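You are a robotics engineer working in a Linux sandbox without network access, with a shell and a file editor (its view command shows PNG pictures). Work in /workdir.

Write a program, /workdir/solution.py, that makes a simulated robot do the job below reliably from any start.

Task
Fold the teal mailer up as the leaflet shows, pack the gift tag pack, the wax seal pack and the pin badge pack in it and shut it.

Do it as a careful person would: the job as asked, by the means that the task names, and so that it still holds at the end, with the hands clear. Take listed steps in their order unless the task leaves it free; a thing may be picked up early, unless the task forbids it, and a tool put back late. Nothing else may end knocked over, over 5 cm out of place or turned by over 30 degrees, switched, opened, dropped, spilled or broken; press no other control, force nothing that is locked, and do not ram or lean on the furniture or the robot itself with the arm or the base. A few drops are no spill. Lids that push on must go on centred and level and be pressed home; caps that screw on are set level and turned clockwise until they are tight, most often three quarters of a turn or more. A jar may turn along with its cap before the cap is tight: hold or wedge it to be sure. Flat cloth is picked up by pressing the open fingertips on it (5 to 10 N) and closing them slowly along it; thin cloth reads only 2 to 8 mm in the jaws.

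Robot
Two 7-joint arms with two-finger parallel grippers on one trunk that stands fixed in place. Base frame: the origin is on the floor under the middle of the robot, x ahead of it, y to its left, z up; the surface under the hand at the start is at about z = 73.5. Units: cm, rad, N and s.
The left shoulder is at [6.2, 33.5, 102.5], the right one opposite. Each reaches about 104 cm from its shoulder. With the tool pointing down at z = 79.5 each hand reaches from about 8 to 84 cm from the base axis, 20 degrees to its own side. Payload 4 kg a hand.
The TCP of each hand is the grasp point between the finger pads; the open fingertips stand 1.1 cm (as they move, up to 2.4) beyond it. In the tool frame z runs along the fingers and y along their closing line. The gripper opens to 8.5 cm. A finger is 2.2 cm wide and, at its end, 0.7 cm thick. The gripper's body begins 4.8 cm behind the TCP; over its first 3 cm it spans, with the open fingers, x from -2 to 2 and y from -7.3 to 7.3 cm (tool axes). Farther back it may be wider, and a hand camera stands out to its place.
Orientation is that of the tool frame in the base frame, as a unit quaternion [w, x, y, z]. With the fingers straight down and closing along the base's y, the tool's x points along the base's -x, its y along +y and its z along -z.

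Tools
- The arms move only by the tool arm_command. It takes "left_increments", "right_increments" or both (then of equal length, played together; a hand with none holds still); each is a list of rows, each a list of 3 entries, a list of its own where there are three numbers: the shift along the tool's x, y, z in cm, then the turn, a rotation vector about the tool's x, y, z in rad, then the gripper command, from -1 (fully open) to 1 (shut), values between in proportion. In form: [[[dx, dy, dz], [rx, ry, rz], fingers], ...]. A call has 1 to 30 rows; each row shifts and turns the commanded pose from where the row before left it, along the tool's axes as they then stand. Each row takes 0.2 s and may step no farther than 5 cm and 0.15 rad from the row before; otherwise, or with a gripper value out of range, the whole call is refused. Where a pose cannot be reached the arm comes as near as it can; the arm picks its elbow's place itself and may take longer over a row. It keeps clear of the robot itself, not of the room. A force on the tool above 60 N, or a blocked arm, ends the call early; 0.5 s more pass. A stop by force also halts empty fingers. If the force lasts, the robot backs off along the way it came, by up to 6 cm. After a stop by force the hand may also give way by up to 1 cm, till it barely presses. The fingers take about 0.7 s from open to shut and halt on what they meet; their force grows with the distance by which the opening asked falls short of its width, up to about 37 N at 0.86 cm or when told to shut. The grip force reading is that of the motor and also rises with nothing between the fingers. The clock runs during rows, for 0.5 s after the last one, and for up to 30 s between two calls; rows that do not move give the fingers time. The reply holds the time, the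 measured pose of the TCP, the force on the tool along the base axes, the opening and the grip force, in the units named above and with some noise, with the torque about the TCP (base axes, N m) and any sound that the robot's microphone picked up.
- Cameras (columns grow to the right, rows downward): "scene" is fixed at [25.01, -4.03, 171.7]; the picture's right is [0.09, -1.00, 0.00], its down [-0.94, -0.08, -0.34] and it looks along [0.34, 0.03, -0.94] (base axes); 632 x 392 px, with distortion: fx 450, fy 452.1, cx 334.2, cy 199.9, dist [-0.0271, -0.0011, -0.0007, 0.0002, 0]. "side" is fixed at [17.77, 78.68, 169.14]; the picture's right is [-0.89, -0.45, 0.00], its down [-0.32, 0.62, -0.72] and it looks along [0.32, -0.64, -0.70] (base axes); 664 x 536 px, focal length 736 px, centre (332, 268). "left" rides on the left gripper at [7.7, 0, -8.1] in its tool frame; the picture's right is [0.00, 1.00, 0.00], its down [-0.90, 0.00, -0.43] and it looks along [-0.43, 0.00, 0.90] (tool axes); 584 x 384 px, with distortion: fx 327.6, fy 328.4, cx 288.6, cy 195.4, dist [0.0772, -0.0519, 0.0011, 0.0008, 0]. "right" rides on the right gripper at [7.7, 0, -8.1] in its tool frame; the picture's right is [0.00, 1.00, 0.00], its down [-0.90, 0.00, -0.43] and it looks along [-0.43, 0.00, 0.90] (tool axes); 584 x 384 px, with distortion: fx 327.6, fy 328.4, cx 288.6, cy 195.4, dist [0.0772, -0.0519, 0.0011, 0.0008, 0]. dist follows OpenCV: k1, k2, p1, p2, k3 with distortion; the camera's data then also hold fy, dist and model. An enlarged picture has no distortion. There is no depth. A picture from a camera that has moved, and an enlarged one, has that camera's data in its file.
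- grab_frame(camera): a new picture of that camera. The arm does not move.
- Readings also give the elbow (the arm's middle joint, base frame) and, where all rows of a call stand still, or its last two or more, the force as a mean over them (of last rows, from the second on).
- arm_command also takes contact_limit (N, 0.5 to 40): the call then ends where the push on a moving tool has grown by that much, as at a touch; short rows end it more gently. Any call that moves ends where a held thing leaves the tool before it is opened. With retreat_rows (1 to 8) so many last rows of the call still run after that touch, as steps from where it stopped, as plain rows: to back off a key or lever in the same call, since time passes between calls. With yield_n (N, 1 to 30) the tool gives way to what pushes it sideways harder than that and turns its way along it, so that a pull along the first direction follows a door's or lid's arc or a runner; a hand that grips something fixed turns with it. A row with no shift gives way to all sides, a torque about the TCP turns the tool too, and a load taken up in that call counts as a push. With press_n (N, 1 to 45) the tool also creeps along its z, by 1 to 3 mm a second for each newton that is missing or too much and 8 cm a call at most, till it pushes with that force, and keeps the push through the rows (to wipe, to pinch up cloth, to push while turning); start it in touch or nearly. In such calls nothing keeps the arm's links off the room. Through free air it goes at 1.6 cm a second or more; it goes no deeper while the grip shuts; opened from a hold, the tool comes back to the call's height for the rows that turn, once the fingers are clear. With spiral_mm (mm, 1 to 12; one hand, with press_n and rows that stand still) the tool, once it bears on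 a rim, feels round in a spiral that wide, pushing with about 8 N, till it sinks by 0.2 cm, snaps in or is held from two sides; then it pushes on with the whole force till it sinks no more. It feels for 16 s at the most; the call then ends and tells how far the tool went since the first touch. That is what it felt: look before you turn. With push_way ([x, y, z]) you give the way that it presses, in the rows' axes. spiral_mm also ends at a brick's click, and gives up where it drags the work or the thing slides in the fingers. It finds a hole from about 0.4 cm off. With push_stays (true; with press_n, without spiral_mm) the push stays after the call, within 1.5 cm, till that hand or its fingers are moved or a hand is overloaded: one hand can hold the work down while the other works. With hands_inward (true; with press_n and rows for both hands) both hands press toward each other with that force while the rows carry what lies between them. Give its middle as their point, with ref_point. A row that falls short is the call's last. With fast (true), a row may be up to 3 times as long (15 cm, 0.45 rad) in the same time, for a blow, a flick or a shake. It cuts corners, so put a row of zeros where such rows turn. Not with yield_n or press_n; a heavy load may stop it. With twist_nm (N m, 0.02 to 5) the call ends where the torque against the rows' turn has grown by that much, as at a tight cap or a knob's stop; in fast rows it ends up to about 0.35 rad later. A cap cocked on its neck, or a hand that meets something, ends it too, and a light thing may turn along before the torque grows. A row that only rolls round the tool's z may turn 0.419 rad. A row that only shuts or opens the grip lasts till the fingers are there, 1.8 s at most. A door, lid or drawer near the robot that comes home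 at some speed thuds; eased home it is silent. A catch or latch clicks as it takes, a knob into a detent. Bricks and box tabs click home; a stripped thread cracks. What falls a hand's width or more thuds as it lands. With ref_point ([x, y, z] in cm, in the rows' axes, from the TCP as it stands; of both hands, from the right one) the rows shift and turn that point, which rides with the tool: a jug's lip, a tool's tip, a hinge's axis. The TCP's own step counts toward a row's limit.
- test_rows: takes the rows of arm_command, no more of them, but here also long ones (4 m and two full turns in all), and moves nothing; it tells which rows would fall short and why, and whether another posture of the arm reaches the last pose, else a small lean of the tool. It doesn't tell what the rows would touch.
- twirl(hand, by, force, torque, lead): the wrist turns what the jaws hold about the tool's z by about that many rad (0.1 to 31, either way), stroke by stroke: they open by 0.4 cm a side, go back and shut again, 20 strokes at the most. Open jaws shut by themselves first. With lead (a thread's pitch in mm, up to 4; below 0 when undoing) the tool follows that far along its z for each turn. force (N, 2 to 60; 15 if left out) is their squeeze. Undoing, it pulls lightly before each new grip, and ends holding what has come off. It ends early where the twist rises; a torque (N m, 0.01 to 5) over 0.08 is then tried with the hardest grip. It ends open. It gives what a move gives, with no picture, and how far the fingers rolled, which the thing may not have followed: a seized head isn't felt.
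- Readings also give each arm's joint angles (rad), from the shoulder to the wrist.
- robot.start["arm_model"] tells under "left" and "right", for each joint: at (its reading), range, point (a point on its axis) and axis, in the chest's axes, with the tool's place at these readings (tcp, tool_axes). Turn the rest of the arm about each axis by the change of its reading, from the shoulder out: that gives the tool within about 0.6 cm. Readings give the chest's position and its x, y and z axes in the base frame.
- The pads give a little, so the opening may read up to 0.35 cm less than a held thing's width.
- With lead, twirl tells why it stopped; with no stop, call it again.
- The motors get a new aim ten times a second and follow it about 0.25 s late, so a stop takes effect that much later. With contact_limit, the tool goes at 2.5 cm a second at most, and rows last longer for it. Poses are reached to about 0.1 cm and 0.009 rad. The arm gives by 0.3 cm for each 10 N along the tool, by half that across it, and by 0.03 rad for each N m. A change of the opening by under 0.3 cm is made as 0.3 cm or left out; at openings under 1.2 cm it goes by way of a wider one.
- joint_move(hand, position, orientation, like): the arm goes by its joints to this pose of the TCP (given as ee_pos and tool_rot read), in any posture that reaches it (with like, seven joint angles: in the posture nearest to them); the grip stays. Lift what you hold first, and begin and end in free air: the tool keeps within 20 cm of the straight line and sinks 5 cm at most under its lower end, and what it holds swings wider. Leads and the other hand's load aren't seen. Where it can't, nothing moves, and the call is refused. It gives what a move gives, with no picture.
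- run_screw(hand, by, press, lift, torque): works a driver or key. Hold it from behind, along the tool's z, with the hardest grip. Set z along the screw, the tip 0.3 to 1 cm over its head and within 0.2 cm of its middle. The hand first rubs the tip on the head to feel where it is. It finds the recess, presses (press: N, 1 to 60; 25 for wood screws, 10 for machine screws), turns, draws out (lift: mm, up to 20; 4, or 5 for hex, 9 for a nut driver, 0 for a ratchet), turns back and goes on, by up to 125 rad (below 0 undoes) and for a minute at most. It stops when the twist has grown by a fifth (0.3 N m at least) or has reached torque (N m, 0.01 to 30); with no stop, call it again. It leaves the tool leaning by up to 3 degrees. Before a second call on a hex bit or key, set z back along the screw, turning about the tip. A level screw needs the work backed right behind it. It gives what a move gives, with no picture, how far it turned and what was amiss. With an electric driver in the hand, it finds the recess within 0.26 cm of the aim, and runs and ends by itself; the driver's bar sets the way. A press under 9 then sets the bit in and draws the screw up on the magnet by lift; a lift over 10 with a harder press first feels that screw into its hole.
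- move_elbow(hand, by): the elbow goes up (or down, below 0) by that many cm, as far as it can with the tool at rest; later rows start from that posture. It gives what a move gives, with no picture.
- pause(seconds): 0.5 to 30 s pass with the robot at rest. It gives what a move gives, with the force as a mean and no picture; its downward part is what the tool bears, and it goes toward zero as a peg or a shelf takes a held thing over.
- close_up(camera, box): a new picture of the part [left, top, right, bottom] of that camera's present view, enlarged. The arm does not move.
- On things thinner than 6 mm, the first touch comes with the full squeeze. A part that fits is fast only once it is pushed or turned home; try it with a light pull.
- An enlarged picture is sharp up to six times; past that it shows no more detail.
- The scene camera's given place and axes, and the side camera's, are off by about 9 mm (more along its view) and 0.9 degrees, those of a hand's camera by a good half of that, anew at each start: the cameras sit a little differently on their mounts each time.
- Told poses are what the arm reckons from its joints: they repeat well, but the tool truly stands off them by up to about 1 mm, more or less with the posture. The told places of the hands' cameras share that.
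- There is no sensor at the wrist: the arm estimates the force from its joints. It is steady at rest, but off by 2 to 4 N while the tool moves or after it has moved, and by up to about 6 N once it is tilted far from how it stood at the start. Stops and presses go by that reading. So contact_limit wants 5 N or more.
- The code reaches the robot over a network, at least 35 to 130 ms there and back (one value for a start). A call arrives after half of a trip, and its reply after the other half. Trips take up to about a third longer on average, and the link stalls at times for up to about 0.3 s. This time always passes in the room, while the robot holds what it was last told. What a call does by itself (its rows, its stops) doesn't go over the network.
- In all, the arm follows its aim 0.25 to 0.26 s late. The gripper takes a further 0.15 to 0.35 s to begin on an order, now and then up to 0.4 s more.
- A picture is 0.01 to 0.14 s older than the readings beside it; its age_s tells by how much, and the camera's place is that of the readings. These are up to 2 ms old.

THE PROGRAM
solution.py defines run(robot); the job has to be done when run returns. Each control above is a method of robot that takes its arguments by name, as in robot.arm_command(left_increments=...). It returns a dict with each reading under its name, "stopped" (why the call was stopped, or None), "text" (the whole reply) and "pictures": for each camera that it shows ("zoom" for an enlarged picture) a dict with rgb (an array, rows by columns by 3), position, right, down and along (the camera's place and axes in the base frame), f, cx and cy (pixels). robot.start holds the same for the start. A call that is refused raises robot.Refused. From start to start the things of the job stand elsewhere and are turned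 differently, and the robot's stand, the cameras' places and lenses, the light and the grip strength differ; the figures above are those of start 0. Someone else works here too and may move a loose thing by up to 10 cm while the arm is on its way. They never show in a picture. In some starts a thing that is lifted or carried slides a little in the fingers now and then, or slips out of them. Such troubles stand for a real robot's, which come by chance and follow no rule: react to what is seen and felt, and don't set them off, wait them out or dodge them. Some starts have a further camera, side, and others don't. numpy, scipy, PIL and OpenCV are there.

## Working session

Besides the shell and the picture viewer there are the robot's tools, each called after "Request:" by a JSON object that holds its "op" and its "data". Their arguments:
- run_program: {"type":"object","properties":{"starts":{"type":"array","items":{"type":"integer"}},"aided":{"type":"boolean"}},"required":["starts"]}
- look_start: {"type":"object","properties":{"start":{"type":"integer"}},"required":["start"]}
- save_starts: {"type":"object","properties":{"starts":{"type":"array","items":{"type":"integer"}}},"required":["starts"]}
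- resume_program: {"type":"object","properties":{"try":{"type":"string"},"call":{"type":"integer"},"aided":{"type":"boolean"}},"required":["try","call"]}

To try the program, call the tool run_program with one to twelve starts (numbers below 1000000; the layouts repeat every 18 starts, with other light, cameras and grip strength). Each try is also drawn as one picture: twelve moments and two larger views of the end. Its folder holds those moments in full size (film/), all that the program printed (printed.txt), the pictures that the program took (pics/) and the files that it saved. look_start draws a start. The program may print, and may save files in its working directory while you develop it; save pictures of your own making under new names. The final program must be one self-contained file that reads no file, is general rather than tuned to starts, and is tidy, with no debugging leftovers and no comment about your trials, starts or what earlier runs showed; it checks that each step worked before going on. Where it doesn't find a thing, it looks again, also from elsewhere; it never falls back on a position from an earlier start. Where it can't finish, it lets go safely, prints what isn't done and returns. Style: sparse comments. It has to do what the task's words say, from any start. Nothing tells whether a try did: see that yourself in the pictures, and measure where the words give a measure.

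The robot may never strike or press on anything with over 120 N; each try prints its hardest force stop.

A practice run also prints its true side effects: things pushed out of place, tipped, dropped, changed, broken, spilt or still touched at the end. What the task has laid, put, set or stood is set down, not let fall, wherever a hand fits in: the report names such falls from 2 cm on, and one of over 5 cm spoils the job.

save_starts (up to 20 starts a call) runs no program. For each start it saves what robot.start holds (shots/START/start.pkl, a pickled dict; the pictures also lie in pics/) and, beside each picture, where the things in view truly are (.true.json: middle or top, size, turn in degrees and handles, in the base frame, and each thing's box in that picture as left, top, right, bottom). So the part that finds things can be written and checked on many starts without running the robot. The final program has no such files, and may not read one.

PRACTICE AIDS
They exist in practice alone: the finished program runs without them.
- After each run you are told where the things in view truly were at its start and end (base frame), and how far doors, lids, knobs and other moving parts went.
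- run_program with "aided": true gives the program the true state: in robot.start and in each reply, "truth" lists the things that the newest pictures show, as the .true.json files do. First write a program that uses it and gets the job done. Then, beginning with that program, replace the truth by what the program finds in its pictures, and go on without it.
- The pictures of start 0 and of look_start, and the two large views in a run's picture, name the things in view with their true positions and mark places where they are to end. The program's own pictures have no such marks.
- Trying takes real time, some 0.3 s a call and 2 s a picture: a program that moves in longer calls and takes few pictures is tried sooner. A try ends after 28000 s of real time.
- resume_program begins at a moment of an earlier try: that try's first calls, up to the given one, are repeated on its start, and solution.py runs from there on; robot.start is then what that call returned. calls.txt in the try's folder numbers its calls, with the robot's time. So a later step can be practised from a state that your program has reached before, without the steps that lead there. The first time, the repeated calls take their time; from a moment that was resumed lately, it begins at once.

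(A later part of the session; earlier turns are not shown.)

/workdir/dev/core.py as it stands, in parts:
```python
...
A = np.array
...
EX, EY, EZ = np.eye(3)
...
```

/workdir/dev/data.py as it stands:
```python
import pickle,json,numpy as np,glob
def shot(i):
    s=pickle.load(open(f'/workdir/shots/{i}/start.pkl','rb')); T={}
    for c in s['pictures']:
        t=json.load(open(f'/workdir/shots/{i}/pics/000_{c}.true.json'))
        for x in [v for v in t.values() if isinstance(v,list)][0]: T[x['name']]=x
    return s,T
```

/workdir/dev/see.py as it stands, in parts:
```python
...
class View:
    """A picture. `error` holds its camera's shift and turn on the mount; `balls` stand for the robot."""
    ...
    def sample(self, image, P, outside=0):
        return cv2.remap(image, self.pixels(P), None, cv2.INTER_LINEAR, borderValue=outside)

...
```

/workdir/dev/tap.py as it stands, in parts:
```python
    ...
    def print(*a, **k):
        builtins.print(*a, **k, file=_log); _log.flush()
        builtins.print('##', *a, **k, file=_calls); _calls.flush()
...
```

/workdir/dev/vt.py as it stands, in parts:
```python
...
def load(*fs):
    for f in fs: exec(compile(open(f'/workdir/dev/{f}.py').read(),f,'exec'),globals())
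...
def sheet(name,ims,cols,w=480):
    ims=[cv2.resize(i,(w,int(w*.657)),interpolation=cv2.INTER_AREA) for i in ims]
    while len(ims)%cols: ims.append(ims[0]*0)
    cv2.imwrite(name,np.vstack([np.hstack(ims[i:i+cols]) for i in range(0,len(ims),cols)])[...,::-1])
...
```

View /workdir/runs/023_start0/film.png

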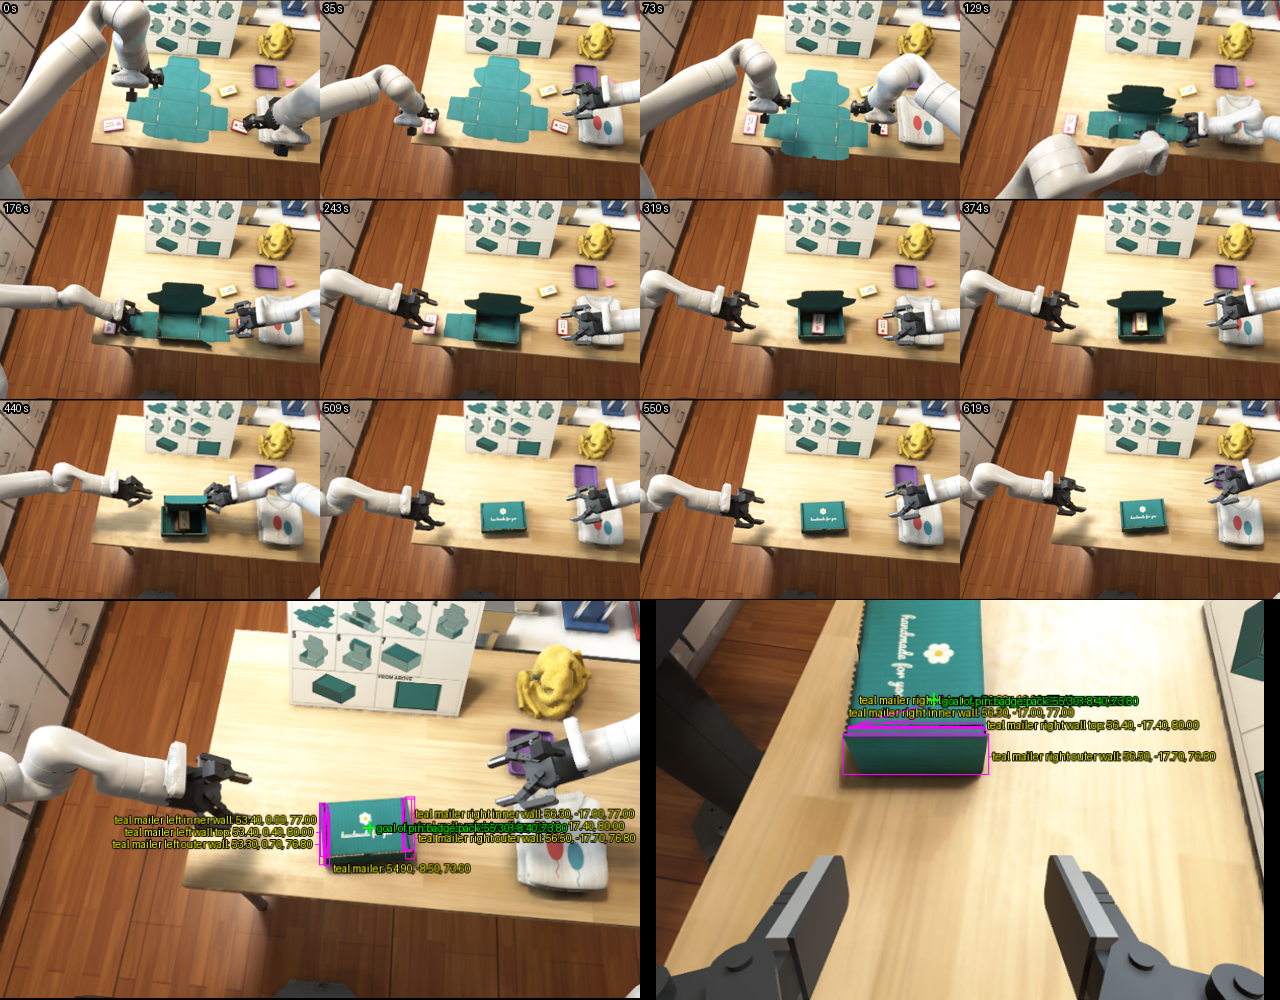

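```bash
cd /workdir; sed -n '/== pack (.gift/,/== pack (.wax/p' runs/023_start0/calls_full.txt | sed 's/l[bf]e=[0-9]* //g; s/r[bf]e=[0-9]* //g' | cut -c1-260; echo; sed -n '/== flaps/,/#345/p' runs/023_start0/calls_full.txt | sed -E 's/[lr]([bf]e|iw|ow|wt)=[0-9]* //g' | cut -c1-230
```

```text
## == pack ('gift tag pack',) #197 t=292
#198 approach.fly t=296.4 [48.8,-6.9,0] liw=99 low=90 lwt=80 riw=99 row=90 rwt=80 |l [48.7 22.5 85. ] F[ 2 -2  0] w7.04 g0.1
##   spot #200 approach gif [48.5 22.6] 0 err[-0.3 -0.1] 0
#201 pack.pick t=298.7 [48.8,-6.9,0] liw=99 low=90 lwt=80 riw=99 row=90 rwt=80 |l [48.6 22.5 77.8] F[ 3  0 -1] w7.04 g0.0
#202 pack.pick t=300.2 [48.8,-6.9,0] liw=99 low=90 lwt=80 riw=99 row=90 rwt=80 |l [48.6 22.5 75.4] F[2 0 1] w7.04 g0.0
#203 pack.pick t=301.6 [48.8,-6.9,0] liw=99 low=90 lwt=80 riw=99 row=90 rwt=80 |l [48.6 22.6 75.9] F[ 2  0 -1] w5.17 g10.1
#204 _run_code.pack t=302.5 [48.8,-6.9,0] liw=99 low=90 lwt=80 riw=99 row=90 rwt=80 |l [48.6 22.6 78.4] F[ 3 -1 -2] w5.17 g10.5
#205 pack.stow t=303.5 [48.8,-6.9,0] liw=99 low=90 lwt=80 riw=99 row=90 rwt=80 |l [46.7 17.9 78.3] F[ 2 -1 -1] w5.17 g9.6
## look #209 t=305 [48.7 -6.8  0.7] 0.66  err[-0.1  0.1  0.7] lwt+10 rwt-105 riw-14
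#210 pack.stow t=307.3 [51.3,-7.8,6] bw=89 fw=90 liw=99 low=90 lwt=80 riw=99 rwt=80 |l [51.6 -6.9 83.5] F[ 0 -2 -1] w5.17 g10.3
#211 stow.lower t=310.5 [51.3,-7.8,6] bw=89 fw=90 liw=99 low=90 lwt=80 riw=99 row=90 rwt=80 |l [51.6 -6.9 77.1] F[1 0 0] w5.17 g10.2
#212 stow.lower t=311.7 [51.3,-7.8,6] bw=89 fw=90 liw=99 low=90 lwt=80 riw=99 row=90 rwt=80 |l [51.7 -6.9 77.1] F[1 0 1] w5.17 g10.1
##   #212 stow.lower  stopped in row 3 (left hand): the force on the tool changed by as much as was asked; the commanded pose now lies on the row's line, as far along as the tool got / 
#213 stow.let_go t=313.9 [51.3,-7.8,6] bw=89 fw=90 liw=99 low=90 lwt=80 rwt=80 |l [51.6 -6.9 85.6] F[ 1 -2 -2] w6.8 g0.1
#214 _run_code.pack t=317.8 [51.3,-7.8,6] liw=99 low=90 lwt=80 riw=99 row=90 rwt=80 |l [47.3 17.4 92.5] F[ 3 -2 -2] w7.13 g0.0
## look #218 t=319 [51.2 -7.9  6.6] 0.63  err[-0.1 -0.1  0.6] lwt+10 rwt-105 riw-14
##   spot #218 pack gif [51.7 -7.1] 0 err[-0.1 -0.1] -1
## == pack ('wax seal pack',) #218 t=319

## == flaps  #260 t=374
#261 flaps.hold_lid t=375.9 [51.3,-7.8,6] |l [55.4 10.6 94. ] F[ 3 -1 -2] w7.13 g0.1
#262 flaps.hold_lid t=378.4 [51.6,-7.7,7] bw=89 fw=90 |l [56.5  1.  88.3] F[ 2 -3 -1] w0.28 g31.4
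#263 flaps.hold_lid t=379.8 [51.6,-7.7,7] bw=90 fw=90 |l [56.3  1.  88.4] F[ 4 -1 11] w0.28 g31.8
#264 flaps.tuck t=382.5 [51.6,-7.7,7] bw=90 fw=90 |l [56.3  1.  88.3] F[ 4 -1 11] w0.28 g31.3 |r [ 62.1 -12.7  96.1] F[-3 -1  1] w0.0 g29.8
#265 flaps.tuck t=384.2 [51.2,-7.7,5] bw=91 tf=103 |l [56.1  0.8 88.3] F[ 0 -2  8] w0.32 g32.2 |r [ 54.3 -13.6  93. ] F[ 0 -2  5] w0.0 g30.0
#266 flaps.tuck t=387.3 [51.5,-7.8,7] bw=91 fw=90 tf=51 |l [56.2  0.8 88.3] F[ 1 -4  8] w0.28 g31.7 |r [ 56.9 -29.7  95.3] F[-2 -1 -1] w7.04 g0.0
#267 flaps.wing t=389.6 [51.5,-7.8,7] bw=91 tf=51 |l [56.2  0.8 88.3] F[ 2 -3  8] w0.28 g31.6 |r [ 62.  -20.7  86.7] F[-2  0  0] w1.32 g0.1
#268 flaps.wing t=392.3 [51.5,-7.8,7] bw=90 rlw=172 tf=51 |l [56.3  0.9 88.3] F[ 2 -2  9] w0.32 g31.5 |r [ 58.  -14.4  86.7] F[-5 -3 -1] w0.76 g37.1
#269 flaps.free_lid t=396.6 [51.6,-7.7,6] bw=90 fw=90 rlw=172 tf=51 |l [47.3 16.2 92.6] F[ 3 -3 -2] w7.04 g0.0
#270 flaps.wing t=398.9 [51.6,-7.6,5] bw=90 rlw=172 tf=51 |l [58.7  7.2 86.8] F[ 3 -2 -2] w1.27 g0.0
#271 flaps.wing t=401.5 [51.6,-7.7,6] llw=170 rlw=172 tf=51 |l [56.3  0.3 86.7] F[ 2 -2 -2] w0.88 g1.8
#272 _run_code.flaps t=405.0 [51.6,-7.9,7] llw=90 rlw=103 |l [47.3 16.1 92.6] F[ 3 -3 -2] w7.13 g0.0 |r [ 53.  -32.   92.6] F[-2  0  0] w7.13 g0.0
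## look #276 t=406 [51.5 -8.   6.8] 0.75 tf=30 llw=100(90) rlw=110(103) err[-0.1 -0.1 -0.2] llw+10 lwt+10 rlw+7 rwt-105 riw-13
## Trouble: a flap of the lid is not folded
#277 withdraw.retreat t=408.6 [51.6,-7.9,7] rlw=103 tf=51 |l [ 46.5  22.2 101.8] F[ 3 -2 -3] w8.53 g0.1
#278 withdraw.retreat t=410.7 [51.6,-7.9,7] llw=90 rlw=103 |l [51.7 16.  92.6] F[ 2 -3 -2] w7.0 g0.0
#279 withdraw.retreat t=413.0 [51.6,-7.9,7] llw=90 rlw=103 tf=51 |r [ 53.9 -38.  101.7] F[-1  0  0] w8.53 g0.1
#280 withdraw.retreat t=414.9 [51.6,-7.9,7] llw=90 rlw=103 |r [ 57.5 -32.3  92.5] F[-2 -1 -1] w7.04 g0.0
## look #284 t=416 [51.5 -8.1  6.5] 0.75 tf=115 llw=100(90) rlw=100(103) err[-0.1 -0.2 -0.5] llw+10 lwt+10 rwt-105 riw-13
#285 flaps.hold_lid t=417.4 [51.6,-7.9,7] llw=90 rlw=103 tf=51 |l [55.8 10.4 94.1] F[ 2 -4 -2] w7.0 g0.0
#286 flaps.hold_lid t=419.9 [52.2,-9.3,9] bw=90 fw=90 llw=172 rlw=103 tf=51 |l [56.9  0.8 88.4] F[ 2 -2 -1] w0.48 g33.9
#287 flaps.hold_lid t=421.5 [52.2,-9.4,9] bw=90 fw=90 llw=172 rlw=103 tf=51 |l [56.7  0.8 88.3] F[ 3 -2  8] w0.48 g33.8
#288 flaps.tuck t=424.0 [52.2,-9.4,9] bw=90 fw=90 llw=172 rlw=103 tf=51 |l [56.7  0.8 88.3] F[ 3 -2  8] w0.48 g33.8 |r [ 62.4 -13.   96.2] F[-2 -1  0] w0.0 g29.7
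#289 flaps.tuck t=425.8 [52.2,-9.4,9] bw=90 llw=172 rlw=103 tf=101 |l [56.5  0.7 88.4] F[ 1 -1  9] w0.48 g33.3 |r [ 54.5 -13.9  92.9] F[-1  0  3] w0.0 g29.6
#290 flaps.tuck t=428.1 [52.3,-9.4,9] bw=90 fw=90 llw=172 rlw=103 tf=53 |l [56.7  0.8 88.3] F[ 2 -2  8] w0.48 g36.4 |r [ 57.1 -30.1  95.3] F[-2  0 -1] w7.08 g0.0
#291 flaps.wing t=430.2 [52.3,-9.4,9] llw=172 rlw=103 tf=53 |l [56.7  0.8 88.3] F[ 2 -3  8] w0.48 g36.3 |r [ 62.4 -21.   86.8] F[-2  0 -1] w1.32 g0.1
#292 flaps.wing t=433.0 [51.9,-9.2,7] bw=90 llw=172 rlw=172 tf=53 |l [56.7  0.8 88.3] F[ 2 -2  8] w0.48 g33.7 |r [ 58.3 -14.8  86.8] F[-3 -4 -1] w0.92 g37.4
#293 flaps.free_lid t=437.6 [52.1,-9.0,5] bw=90 fw=90 llw=103 rlw=172 tf=53 |l [47.8 16.  92.7] F[ 4 -1 -1] w7.0 g0.1
#294 flaps.wing t=439.8 [52.1,-9.0,5] bw=90 llw=103 rlw=172 tf=53 |l [59.1  7.1 86.8] F[ 3 -2 -1] w1.27 g0.1
#295 flaps.wing t=442.3 [52.1,-9.1,6] llw=160 rlw=172 tf=53 |l [56.8  0.2 86.7] F[ 2  1 -3] w0.99 g2.0
#296 _run_code.flaps t=446.1 [52.0,-9.2,7] llw=103 rlw=104 |l [47.9 16.  92.6] F[ 3 -1 -2] w6.92 g0.0 |r [ 53.4 -32.3  92.5] F[-1  0  1] w6.85 g0.0
## look #300 t=447 [51.9 -9.3  6.9] 0.77 tf=110 llw=125(103) rlw=110(104) err[-0.1 -0.1 -0.1] llw+22 lwt+10 rwt-104 riw-13
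## == close  #300 t=447
#301 close.backstop t=451.3 [52.0,-9.2,7] bw=90 fw=90 llw=103 rlw=104 tf=53 |l [60.  -1.8 80.5] F[ 3 -2  0] w0.0 g27.0
#302 close.shut t=454.9 [52.0,-9.2,7] bw=90 fw=90 llw=103 rlw=104 tf=53 |r [60.2 -4.3 98.4] F[-1  0  1] w8.16 g0.1
#303 close.shut t=456.0 [52.0,-9.2,7] bw=90 fw=90 llw=103 rlw=104 tf=53 |r [60.2 -4.3 95.1] F[ 1  0 -1] w8.16 g0.1
#304 close.shut t=457.2 [52.0,-9.2,7] bw=91 fw=90 llw=103 lid=9 rlw=103 tf=66 |r [56.9 -4.6 93.3] F[ 0  1 -1] w8.2 g0.7
#305 close.shut t=458.3 [52.0,-9.2,7] bw=91 fw=90 llw=103 lid=22 rlw=103 tf=90 |r [53.7 -5.  91.4] F[0 0 3] w7.13 g1.3
#306 close.shut t=459.4 [52.3,-9.1,6] bw=91 fw=90 llw=103 lid=32 rlw=103 tf=109 |r [51.2 -5.3 89.3] F[-2  0  4] w5.45 g1.0
#307 close.shut t=461.1 [52.7,-9.0,6] bw=91 fw=90 llw=103 lid=40 rlw=103 tf=115 |r [49.9 -5.4 87.3] F[ 0 -2  2] w4.44 g5.9
#308 close.shut t=462.5 [53.0,-9.0,6] bw=91 fw=90 llw=103 lid=54 rlw=103 tf=115 |r [49.1 -5.5 85.7] F[-1 -3  3] w4.0 g5.6
#309 close.shut t=464.0 [53.0,-9.0,6] bw=91 fw=90 llw=103 lid=64 rlw=103 tf=113 |r [48.7 -5.5 84.2] F[-4 -1  3] w4.2 g4.0
#310 close.shut t=465.6 [52.6,-9.1,8] bw=91 fw=90 llw=103 lid=85 rlw=103 tf=95 |r [48.6 -5.6 83.2] F[0 1 4] w4.68 g0.4
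#311 shut.press t=467.3 [52.6,-9.1,8] bw=91 fw=89 llw=103 lid=91 rlw=103 tf=88 |r [48.6 -5.6 82.3] F[0 0 4] w4.68 g0.6
#312 shut.rise t=468.0 [52.6,-9.1,8] bw=91 fw=89 llw=103 lid=91 tf=88 |r [48.6 -5.6 86.2] F[ 0  1 -1] w4.63 g0.1
#313 close.shut t=472.5 [52.6,-9.1,8] llw=103 |l [48.1 14.7 92.7] F[ 2 -3 -2] w7.08 g0.0 |r [ 53.8 -33.5  92.5] F[-1 -1 -1] w7.08 g0.0
## look #317 t=474 [52.5 -9.2  7.9] 0.71 lid=28 tf=91 err[-0.1 -0.1 -0.1] llw+22 lwt+10 rwt-104 riw-13
## Trouble: lid stands at 28 degrees
#318 withdraw.retreat t=476.1 [52.6,-9.1,8] fw=89 lid=91 rlw=103 |l [ 47.3  20.8 102. ] F[ 2 -3 -1] w8.53 g0.0
#319 withdraw.retreat t=477.6 [52.6,-9.1,8] llw=103 |l [52.2 14.7 92.6] F[ 2  0 -1] w7.0 g0.1
#320 withdraw.retreat t=479.7 [52.6,-9.1,8] bw=91 llw=103 lid=91 |r [ 54.6 -39.7 101.7] F[-3 -1 -1] w8.53 g0.2
#321 withdraw.retreat t=481.6 [52.6,-9.1,8] llw=103 |r [ 58.8 -33.4  92.6] F[-3  0 -1] w7.04 g0.2
## look #325 t=483 [52.6 -9.2  7.9] 0.83 lid=82 tf=89 err[-0.  -0.1 -0.1] llw+22 lwt+10 rwt-104 riw-13
#326 close.backstop t=486.8 [52.6,-9.1,8] bw=91 fw=89 llw=103 lid=91 tf=88 |l [60.5 -1.4 80.4] F[ 3 -2  0] w0.0 g27.0
#327 close.shut t=489.9 [52.6,-9.1,8] bw=91 fw=89 llw=103 lid=91 rlw=103 tf=88 |r [48.6 -5.8 83.2] F[0 1 0] w8.44 g0.0
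#328 close.shut t=491.0 [52.6,-9.1,8] bw=91 fw=89 llw=103 lid=91 rlw=103 tf=88 |r [49.3 -5.8 80.6] F[ 3 -1 10] w8.64 g5.2
#329 close.shut t=492.0 [52.6,-9.1,8] bw=91 fw=90 llw=103 lid=92 rlw=103 tf=88 |r [50.1 -5.6 80.3] F[-5 -4 18] w8.48 g0.0
#330 close.shut t=492.9 [53.3,-8.7,8] bw=91 fw=90 llw=103 lid=92 rlw=103 tf=88 |r [50.8 -5.3 80.1] F[-7 -2 16] w8.48 g0.0
#331 close.shut t=494.8 [54.0,-8.7,9] bw=91 fw=90 llw=103 lid=92 rlw=103 tf=88 |l [60.7 -1.3 80.6] F[ 7 -2  1] w0.0 g27.1 |r [51.2 -5.4 79.8] F[-7 -2  2] w8.55 g2.2
#332 close.shut t=495.9 [54.3,-8.6,9] bw=91 fw=90 llw=103 lid=92 rlw=103 tf=88 |r [50.7 -5.5 80.3] F[-2  1  0] w7.56 g0.7
##   #332 close.shut  stopped in row 2 (right hand): the held thing left the tool; the commanded pose is now the measured one / 
#333 close.shut t=497.1 [54.5,-8.5,10] bw=91 fw=90 llw=103 lid=92 rlw=103 tf=88 |l [61.3 -1.1 80.6] F[ 8 -2  0] w0.0 g26.9 |r [50.9 -5.5 80.7] F[-7 -2 -3] w7.36 g3.2
#334 close.shut t=498.0 [54.5,-8.5,10 t3] bw=91 fw=90 llw=103 lid=92 rlw=103 tf=88 |l [61.4 -1.  80.6] F[10  0  0] w0.0 g26.6 |r [50.1 -5.6 81.2] F[-8 -2 -1] w6.01 g3.9
#335 close.shut t=499.5 [54.2,-8.5,9 t4] bw=91 fw=90 llw=103 lid=92 rlw=103 tf=88 |l [61.3 -1.1 80.6] F[ 9 -1 -1] w0.0 g26.6 |r [49.8 -5.6 81.5] F[-5 -2 -2] w5.68 g3.2
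#336 close.shut t=502.0 [54.0,-8.6,8] bw=91 fw=90 llw=103 lid=92 rlw=103 tf=88 |r [48.9 -5.6 83.2] F[ 1  0 -1] w4.61 g0.0
#337 shut.press t=503.7 [54.0,-8.6,8] bw=91 fw=90 llw=103 lid=92 rlw=103 tf=88 |r [49.2 -5.5 82.1] F[ 2 -2  8] w4.68 g1.7
#338 shut.rise t=504.5 [54.0,-8.6,8] bw=91 fw=90 llw=103 lid=92 tf=88 |r [49.  -5.6 85.5] F[ 0  2 -1] w4.61 g0.0
#339 close.shut t=508.8 [54.0,-8.6,8] llw=103 |l [48.6 14.9 92.7] F[ 3 -2 -2] w7.0 g0.0 |r [ 55.  -33.3  92.7] F[-2  0 -1] w7.04 g0.0
## look #343 t=510 [53.8 -8.8  8.3] 0.74 lid=34 tf=96 err[-0.2 -0.2  0.3] llw+22 lwt+10 rwt-104 riw-12
## Trouble: lid stands at 34 degrees
#344 withdraw.retreat t=512.4 [54.0,-8.6,8] fw=90 lid=92 rlw=103 |l [ 47.8  21.  102. ] F[ 4 -2 -2] w8.48 g0.0
#345 withdraw.retreat t=513.5 [54.0,-8.6,8] rlw=103 |l [45.6 15.2 92.6] F[ 4 -2 -2] w7.0 g0.1
```

```bash
cd /workdir; sed -n '/== back/,/== ear (1, -1/p' runs/023_start4/calls_full.txt | cut -c1-230 | grep -v retreat; echo; sed -n '/== arrange/,/#30 /p' runs/023_start8/calls_full.txt | cut -c1-230; echo;  sed -n '/== front/,/== ear (1, -1/p' runs/023_start0/calls_full.txt | cut -c1-230
```

```text
## == back  #48 t=66
#49 back.lift_base t=70.5 [50.5,8.5,-1]  |l [61.7 16.8 84.9] F[ 3 -2  0] w0.0 g32.5 |r [36.8  5.8 87.6] F[ 1 -1  0] w0.0 g34.2
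#50 back.lift_base t=71.7 [50.5,8.5,-1]  |l [61.6 16.8 76.1] F[ 2 -1  2] w0.0 g32.9
#51 lift_base.press t=72.9 [50.5,8.5,-1]  |l [61.6 16.9 76. ] F[-4  3 23] w0.0 g33.3
#52 back.lift_base t=77.3 [57.0,8.1,3 t90] bw=90 fw=6 low=-10 |l [61.8 16.8 76. ] F[ 0  0 23] w0.0 g32.5 |r [55.1  9.4 91. ] F[-3  0 -1] w0.0 g34.6
#53 back.lift_base t=81.0 [52.3,7.9,3 t38] bw=37 |l [61.8 16.8 76. ] F[-1  0 25] w0.0 g33.2 |r [37.3  2.8 92.6] F[-1  0 -1] w0.0 g34.3
#54 lift_base.rise t=81.8 [52.3,7.9,3 t37] bw=37 |l [61.6 16.8 78.5] F[1 0 1] w0.0 g32.0
#55 back.lift_base t=86.2 [52.3,7.9,3 t37]  |l [66.  31.5 81.5] F[2 0 2] w0.0 g31.9 |r [ 51.8 -10.   85.7] F[0 1 0] w7.53 g0.1
#56 back.hold_side t=88.1 [51.5,7.8,5]  |r [50.9 -9.9 75.6] F[ 1  1 -1] w7.53 g0.0
#57 hold_side.press t=89.9 [51.5,7.8,5]  |r [51.1 -9.8 75.3] F[-1  1 28] w7.81 g12.4
## look #61 t=91 [51.5  7.8  4.6] 0.87 bw=35 err[ 0.   0.  -0.4] 
#62 back.back_wall t=96.1 [51.3,7.8,5] bw=135 |l [53.3 14.2 80.2] F[5 0 1] w0.0 g32.3 |r [51.1 -9.8 75.3] F[-1  0 35] w7.87 g14.4
#63 crease.press t=99.7 [51.3,7.8,5] bw=150 lbe=-30 rbe=-30 |l [53.  14.1 78.4] F[ 5  2 42] w0.0 g32.3 |r [51.1 -9.8 75.3] F[ 0  0 34] w7.84 g13.5
#64 crease.press t=101.7 [51.2,7.8,5] bw=149 lbe=-33 rbe=-33 |l [53.1 14.1 78.6] F[ 6 -2  5] w0.0 g32.2 |r [51.1 -9.8 75.3] F[-1  0 35] w7.87 g14.0
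#65 back.back_wall t=106.0 [51.2,7.8,5] lbe=-15 rbe=-15 |l [61.3 29.7 78.9] F[ 2 -1 -1] w0.0 g32.5 |r [51.1 -9.8 75.3] F[-1  1 35] w7.84 g14.3
#66 back.back_wall t=107.8 [51.2,7.8,5] bw=83 rbe=-15 |l [48.6 32.  92.6] F[3 0 0] w7.0 g0.1 |r [51.1 -9.8 75.3] F[-1  1 35] w7.84 g13.9
## look #70 t=109 [51.3  7.8  5.3] 0.78 bw=84(83) lbe=-15 rbe=-16(-15) err[0.1 0.  0.3] 
## == front  #70 t=109
#71 front.raise_front t=114.2 [51.2,7.8,5] bw=83 rbe=-15 |l [36.   2.5 79.6] F[ 2 -1 -1] w0.0 g34.8 |r [51.1 -9.8 75.3] F[-1  1 35] w7.84 g13.8
#72 front.raise_front t=116.9 [54.2,6.7,-3 t26] bw=82 fw=7 rbe=-15 riw=12 row=4 rwt=11 |l [40.8  3.4 78.2] F[0 1 0] w0.0 g34.3 |r [51.1 -9.8 75.3] F[-2  0 35] w7.87 g14.0
##   #72 front.raise_front  stopped in row 9 (right hand): the held thing left the tool; the commanded pose is now the measured one / 
#73 front.raise_front t=117.7 [55.5,6.0,-7 t35] bw=82 fw=13 rbe=-15 riw=12 row=10 rwt=13 |l [42.1  3.2 79.3] F[-10   7   1] w0.0 g34.2 |r [51.2 -9.8 75.3] F[-2 -1 36] w7.87 g15.3
## look #77 t=119 [51.3  7.8  5.3] 0.78 fw=2(14) err[-4.2  1.8 12.3] fw-12 bw+3 row-10 rwt-13 riw-12
## Trouble: the mailer is not to be made out
## look #85 t=131 [55.9  7.1 -7.7] 0.79 fw=-0 err[ 0.1 -0.1  0.3] 
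#86 slide.drag t=136.5 [55.8,7.2,-8] lbe=-15 rbe=-15 riw=4 |l [57.4 20.9 78.8] F[2 0 0] w0.0 g32.4 |r [53.5 -6.8 78.7] F[ 0 -1 -1] w0.0 g33.8
#87 slide.drag t=138.2 [55.8,7.2,-8] lbe=-15 rbe=-15 riw=4 |l [57.3 20.8 76.3] F[1 0 1] w0.0 g32.6 |r [53.5 -6.7 76.3] F[ 1 -1  0] w0.0 g33.6
#88 slide.drag t=139.6 [55.8,7.2,-8] lbe=-15 rbe=-15 riw=4 |l [57.3 20.8 76.2] F[-2  1 13] w0.0 g32.5 |r [53.5 -6.7 76.2] F[-3 -3 12] w0.0 g33.3
#89 slide.drag t=142.2 [51.4,8.5,-2] lbe=-15 rbe=-15 riw=4 |l [50.2 22.5 76.1] F[ 7  0 12] w0.0 g33.0 |r [50.2 -5.4 76.1] F[ 7 -2 12] w0.0 g32.8
#90 drag.rise t=143.2 [51.3,8.5,-2] lbe=-15 rbe=-15 riw=4 |l [49.6 22.6 79.3] F[ 2 -1  0] w0.0 g32.5 |r [49.6 -5.4 79.3] F[ 0  2 -2] w0.0 g34.0
#91 slide.drag t=144.7 [51.3,8.5,-2] lbe=-15 rbe=-15 riw=4 |l [53.1 25.6 94.2] F[ 1  0 -2] w7.0 g0.1 |r [53.1 -8.3 94.3] F[ 0  1 -2] w7.03 g0.0
## look #95 t=146 [51.3  8.4 -2. ] 0.82  err[-0.  -0.1  0. ] 
#96 pin.hold_side t=150.5 [51.3,8.5,-2] bw=78 lbe=-15 rbe=-15 riw=3 |r [ 51.4 -10.1  75.8] F[0 3 0] w7.31 g0.0
#97 hold_side.press t=152.5 [51.3,8.5,-2] bw=78 lbe=-15 rbe=-15 |r [ 51.3 -10.   75.5] F[-4  0 28] w7.81 g11.3
#98 front.raise_front t=156.2 [51.3,8.5,-2] bw=78 rbe=-15 |l [35.4  5.  79.6] F[ 2  0 -1] w0.0 g30.5 |r [ 51.4 -10.   75.4] F[-5  0 34] w7.81 g14.3
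#99 front.raise_front t=158.8 [54.4,7.9,-9 t13] bw=77 fw=38 rbe=-15 riw=8 rwt=3 |l [41.7  4.9 79.4] F[-5  2  1] w0.0 g30.8 |r [51.8 -9.7 75.4] F[ 0  6 34] w7.76 g12.1
## look #103 t=160 [51.3  8.4 -2. ] 0.82 fw=-0(39) err[-3.1  0.5  7. ] fw-39 riw-8
## Trouble: the mailer is not to be made out
## look #111 t=171 [54.3  7.1 -9.3] 0.82 fw=15 err[ 0.  -0.  -0.3] 
#112 slide.drag t=176.9 [54.3,7.1,-9] lbe=-15 rbe=-15 riw=4 |l [56.2 20.9 78.9] F[1 1 0] w0.0 g34.9 |r [51.5 -6.6 78.9] F[0 2 0] w0.0 g34.9
#113 slide.drag t=178.1 [54.3,7.1,-9] lbe=-15 rbe=-15 riw=4 |l [56.1 20.9 76.5] F[1 1 1] w0.0 g34.6 |r [51.5 -6.6 76.4] F[ 1 -1  0] w0.0 g35.0
#114 slide.drag t=179.5 [54.3,7.1,-9] lbe=-15 rbe=-15 riw=4 |l [56.1 20.9 76.2] F[-2  2 12] w0.0 g32.8 |r [51.6 -6.6 76.2] F[-2 -3 13] w0.0 g33.1
#115 slide.drag t=182.1 [51.2,8.4,-2] lbe=-15 rbe=-15 riw=4 |l [50.2 22.5 76.2] F[ 6 -1 11] w0.0 g32.9 |r [50.1 -5.5 76.1] F[ 4 -5 12] w0.0 g32.4
#116 drag.rise t=182.9 [51.0,8.5,-2] lbe=-15 rbe=-15 riw=4 |l [49.7 22.6 79.4] F[1 0 1] w0.0 g35.2 |r [49.6 -5.4 79.4] F[ 1  0 -1] w0.0 g34.1
#117 slide.drag t=185.1 [51.0,8.5,-2] lbe=-15 rbe=-15 riw=4 |l [53.1 25.7 94.1] F[ 4  0 -1] w7.08 g0.0 |r [53.2 -8.4 94.1] F[ 0  0 -1] w7.03 g0.0
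## look #121 t=186 [51.1  8.4 -2.2] 0.83  err[ 0.1 -0.1 -0.2] 
#122 pin.hold_side t=190.9 [51.0,8.5,-2] bw=75 lbe=-15 rbe=-15 |r [ 50.9 -10.2  75.7] F[0 0 4] w7.36 g0.0
#123 hold_side.press t=193.0 [51.0,8.5,-2] bw=75 lbe=-15 rbe=-15 |r [ 51.  -10.1  75.4] F[-2 -5 32] w7.73 g11.6
#124 front.raise_front t=196.7 [51.0,8.5,-2] bw=75 fw=17 rbe=-15 |l [35.2  4.9 79.7] F[1 2 1] w0.0 g32.2 |r [ 51.  -10.1  75.4] F[-2 -5 34] w7.76 g13.5
#125 front.raise_front t=199.3 [51.3,8.5,-3] bw=75 fw=66 rbe=-15 riw=4 |l [41.4  4.7 79.5] F[-4  1  1] w0.0 g32.7 |r [ 51.1 -10.1  75.4] F[-2 -4 34] w7.76 g13.8
## look #129 t=200 [52.2  8.9 -5.4] 0.45 fw=64(66) err[ 0.9  0.4 -2.4] fw-3
#130 front.crease_front t=202.5 [51.6,8.5,-3] bw=75 fw=136 rbe=-15 |l [47.3  5.2 79.2] F[-5  0  3] w0.0 g33.0 |r [ 51.2 -10.   75.4] F[-1 -2 34] w7.76 g13.1
#131 crease.press t=206.1 [51.6,8.5,-3] bw=75 fw=155 lfe=-46 rbe=-15 rfe=-46 |l [48.3  5.2 77.7] F[-8  5 41] w0.0 g32.7 |r [ 51.2 -10.   75.4] F[ 0 -2 33] w7.76 g13.1
#132 crease.press t=208.1 [51.6,8.5,-3] bw=75 fw=153 lfe=-50 rbe=-15 rfe=-50 |l [48.1  5.1 77.8] F[0 0 6] w0.0 g33.3 |r [ 51.2 -10.   75.4] F[-1 -2 34] w7.76 g13.3
#133 front.crease_front t=210.7 [51.6,8.5,-3] bw=75 fw=87 lfe=-24 rbe=-15 rfe=-24 |l [37.7  6.3 84.9] F[ 1 -1  0] w0.0 g32.4 |r [ 51.2 -10.   75.4] F[ 0 -2 34] w7.76 g13.1
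#134 front.crease_front t=215.0 [51.6,8.5,-3] bw=75 fw=87 rbe=-15 rfe=-24 |l [53.4 33.1 92.5] F[ 1  1 -1] w7.0 g0.0 |r [ 51.2 -10.   75.4] F[ 0 -2 34] w7.76 g13.4
## look #138 t=216 [51.7  8.5 -3.5] 0.75 fw=88(87) lfe=-25 rfe=-26(-24) err[ 0.1  0.  -0.5] 
## == ear (1, -1) #138 t=216

## == arrange  #11 t=10
#12 approach.fly t=20.4 [45.2,-2.8,5]  |l [40.6 25.  85.1] F[0 0 1] w6.94 g0.0
##   spot #14 approach gif [40.5 25.2] 164 err[-0. -0.] -1
#15 park.pick t=22.8 [45.2,-2.8,5]  |l [40.4 25.1 77.9] F[ 0 -1  1] w6.94 g0.0
#16 park.pick t=24.4 [45.2,-2.8,5]  |l [40.4 25.2 75.5] F[-1 -1  1] w6.94 g0.1
#17 park.pick t=26.2 [45.2,-2.8,5]  |l [40.4 25.2 76. ] F[0 0 0] w5.2 g10.8
#18 arrange.park t=27.4 [45.2,-2.8,5]  |l [42.9 27.7 78.4] F[-1  0  0] w4.69 g0.0
##   #18 arrange.park  stopped in row 3 (left hand): the held thing left the tool; the commanded pose is now the measured one / 
## Trouble: stopped in row 3 (left hand): the held thing left the tool; the commanded pose is now the measured one
#19 withdraw.retreat t=30.1 [45.2,-2.8,5]  |l [42.9 27.8 90.4] F[0 0 0] w6.66 g0.0
#20 withdraw.retreat t=33.3 [45.2,-2.8,5]  |l [46.2 21.4 92.5] F[ 0 -1 -1] w6.97 g0.0
#21 withdraw.retreat t=35.4 [45.2,-2.8,5]  |r [ 48.3 -32.8 101.7] F[ 3 -2 -1] w8.47 g0.2
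#22 withdraw.retreat t=36.8 [45.2,-2.8,5]  |r [ 50.5 -27.   92.5] F[ 2 -2  0] w7.0 g0.1
## look #26 t=38 [45.4 -2.7  5.1] 0.94  err[0.2 0.1 0.1] 
#27 approach.fly t=42.4 [45.2,-2.8,5]  |l [40.5 25.2 85.2] F[-1  1  0] w6.97 g0.0
##   spot #29 approach gif [41.8 26.7] 174 err[-0.   0.1] 1
#30 park.pick t=44.9 [45.2,-2.8,5]  |l [41.8 26.7 78. ] F[-1 -1  1] w6.97 g0.0

## == front  #81 t=114
#82 front.raise_front t=118.2 [49.4,-7.3,4] bw=84 rbe=-15 |l [ 34.  -12.8  79.5] F[0 0 0] w0.0 g29.2 |r [ 49.5 -25.   75.4] F[-5  0 36] w7.92 g14.3
#83 front.raise_front t=120.7 [50.8,-7.4,1 t4] bw=82 fw=57 rbe=-15 |l [ 40.4 -12.3  79.3] F[-3 -1 -1] w0.0 g27.0 |r [ 49.7 -24.9  75.4] F[-3  1 35] w7.92 g13.4
## look #87 t=122 [51.1 -7.   0.2] 0.39 fw=55(57) err[ 0.3  0.4 -0.8] 
#88 front.crease_front t=123.8 [50.8,-7.3,1] bw=82 fw=137 rbe=-15 |l [ 46.6 -11.2  79. ] F[-7  0  2] w0.0 g26.9 |r [ 49.7 -24.9  75.4] F[-3  2 35] w7.92 g13.6
#89 crease.press t=127.4 [50.8,-7.3,1] bw=82 fw=155 lfe=-44 rbe=-15 rfe=-44 |l [ 47.6 -11.2  77.6] F[-12  11  42] w0.0 g27.0 |r [ 49.7 -24.9  75.4] F[-2  1 34] w7.92 g13.4
#90 crease.press t=129.4 [50.8,-7.3,1] bw=82 fw=154 lfe=-50 rbe=-15 rfe=-50 |l [ 47.4 -11.2  77.7] F[1 0 5] w0.0 g27.1 |r [ 49.7 -24.9  75.4] F[-3  2 35] w7.92 g14.3
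#91 front.crease_front t=131.9 [50.8,-7.3,1] bw=82 fw=88 lfe=-25 rbe=-15 rfe=-25 |l [ 37.1 -10.9  84.8] F[ 1 -2  0] w0.0 g29.0 |r [ 49.7 -24.9  75.4] F[-3  1 35] w7.92 g14.7
#92 front.crease_front t=136.2 [50.8,-7.3,1] bw=82 fw=88 rbe=-15 rfe=-25 |l [50.1 17.  92.6] F[ 3 -2 -2] w7.0 g0.1 |r [ 49.7 -24.9  75.4] F[-3  1 35] w7.92 g14.1
## look #96 t=137 [50.7 -7.4  1.2] 0.81 fw=88(88) lfe=-29 rfe=-25(-25) err[-0.1 -0.1  0.2] 
## == ear (1, -1) #96 t=137
```

```bash
cd /workdir
cat >> dev/vt.py <<'E'
def views_of(f):
    d=pickle.load(open(f,'rb')); out=[]
    for v in d[0]:
        pic=dict(rgb=cv2.imdecode(v['rgb'],1)[...,::-1],position=v['place'],right=v['axes'][0],down=v['axes'][1],along=v['axes'][2],f=v['f'],cx=v['centre'][0],cy=v['centre'][1],fy=v['focal'][1],dist=v['dist'])
        out.append(View(pic,v['mount'],v['error'],v['balls']))
    return (out,*d[1:])
def gamma(im,g=.7): return (255*(np.clip(im,0,255)/255)**g).astype('u1')
E
cat > /tmp/a.py <<'E'
exec(open('/workdir/dev/vt.py').read())
ims=[]
for f in ('023_start0/v276','023_start4/v319','023_start0/v317','023_start15/v281'):
    V,st,T,*_=views_of(f'runs/{f}.pkl'); ims+=[gamma(v.rgb) for v in V]
sheet('v/a.png',ims,3,560)
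E
python3 /tmp/a.py
```

```text
(no output)
```

View /workdir/v/a.png

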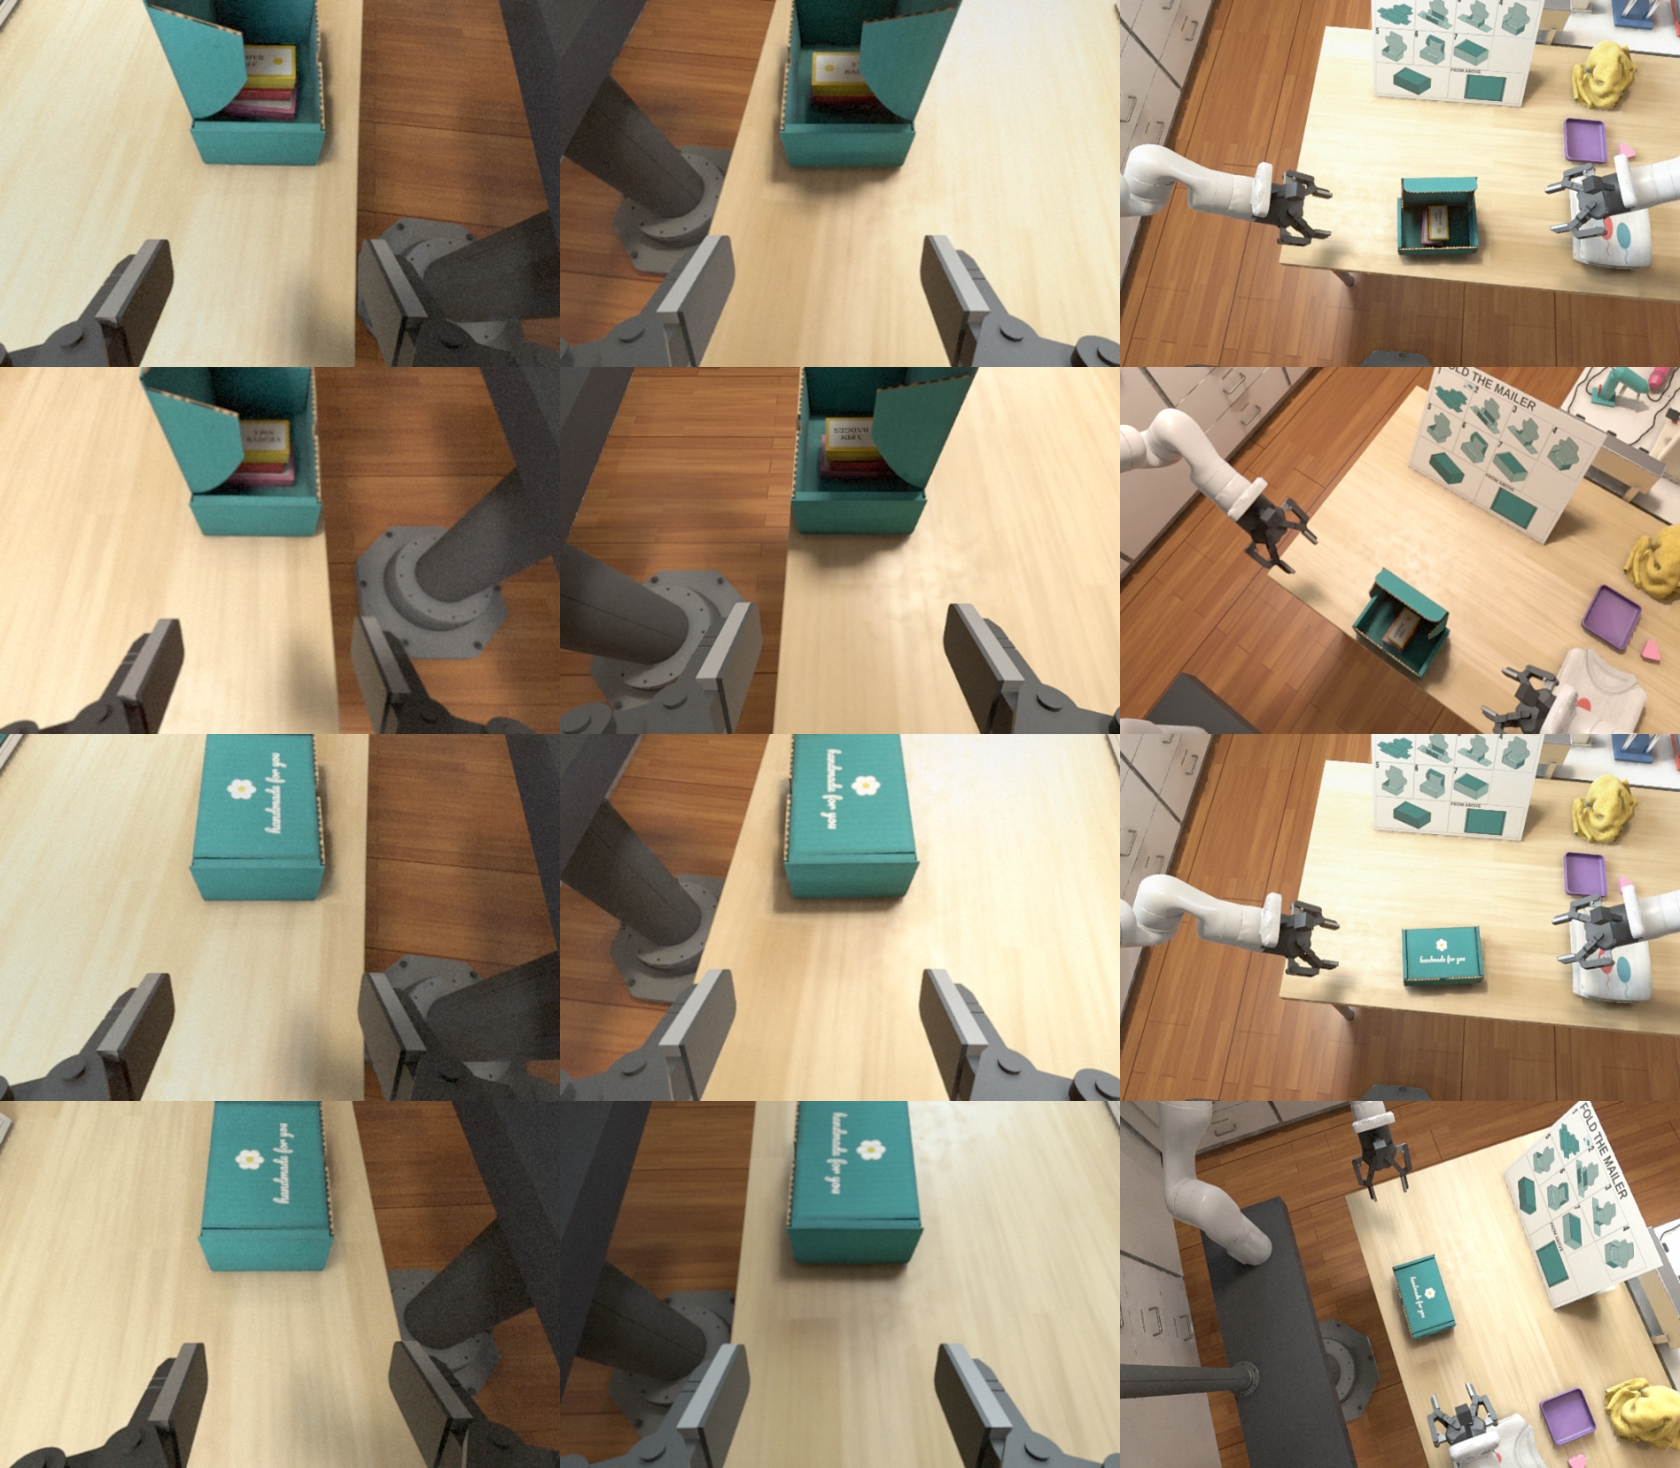

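```bash
cd /workdir; ls runs/023_start12/*.pkl | head -12 | tr '\n' ' '; cat > /tmp/a.py <<'E'
exec(open('/workdir/dev/vt.py').read())
def top(v,c,span=9,cell=.075,z=1.6):
    n=int(span/cell); g=np.mgrid[-n:n+1,-n:n+1,0:1][...,0].T*cell
    return np.uint8(v.sample(v.rgb,A(c)+g+z*EZ))
rows=[]
for f,c in (('023_start12/v011',[78.3,25.8,73.5]),('023_start12/v203',[78.3,25.8,73.5]),('023_start12/v222',[78.3,25.8,73.5]),('023_start0/v209',[46.7,17.9,76]),('023_start4/v252',[49.9,33.4,76])):
    V,st,T,*_=views_of(f'runs/{f}.pkl')
    for v in V:
        im=top(v,c)
        if im.mean()>40: rows.append(im); print(f,len(rows),v.place)
while len(rows)%5: rows.append(rows[0]*0)
cv2.imwrite('v/a.png',np.vstack([np.hstack(rows[i:i+5]) for i in range(0,len(rows),5)])[...,::-1])
E
python3 /tmp/a.py
```

```text
runs/023_start12/v006.pkl runs/023_start12/v011.pkl runs/023_start12/v015.pkl runs/023_start12/v020.pkl runs/023_start12/v025.pkl runs/023_start12/v030.pkl runs/023_start12/v035.pkl runs/023_start12/v045.pkl runs/023_start12/v050.pkl runs/023_start12/v054.pkl runs/023_start12/v059.pkl runs/023_start12/v064.pkl 023_start12/v011 1 [ 40.23  25.94 110.72]
023_start12/v011 2 [ 48.51 -15.61 169.56]
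023_start12/v011 3 [ 57.1   24.06 103.65]
023_start12/v011 4 [ 48.51 -15.61 169.56]
023_start12/v203 5 [ 60.12  27.84 102.3 ]
023_start12/v222 6 [ 56.17  26.89 103.27]
023_start12/v222 7 [ 48.51 -15.61 169.56]
023_start0/v209 8 [38.96 17.9  86.38]
023_start0/v209 9 [ 25.01  -4.03 171.7 ]
023_start4/v252 10 [42.13 33.27 86.63]
023_start4/v252 11 [ 36.28  -7.94 175.27]
```

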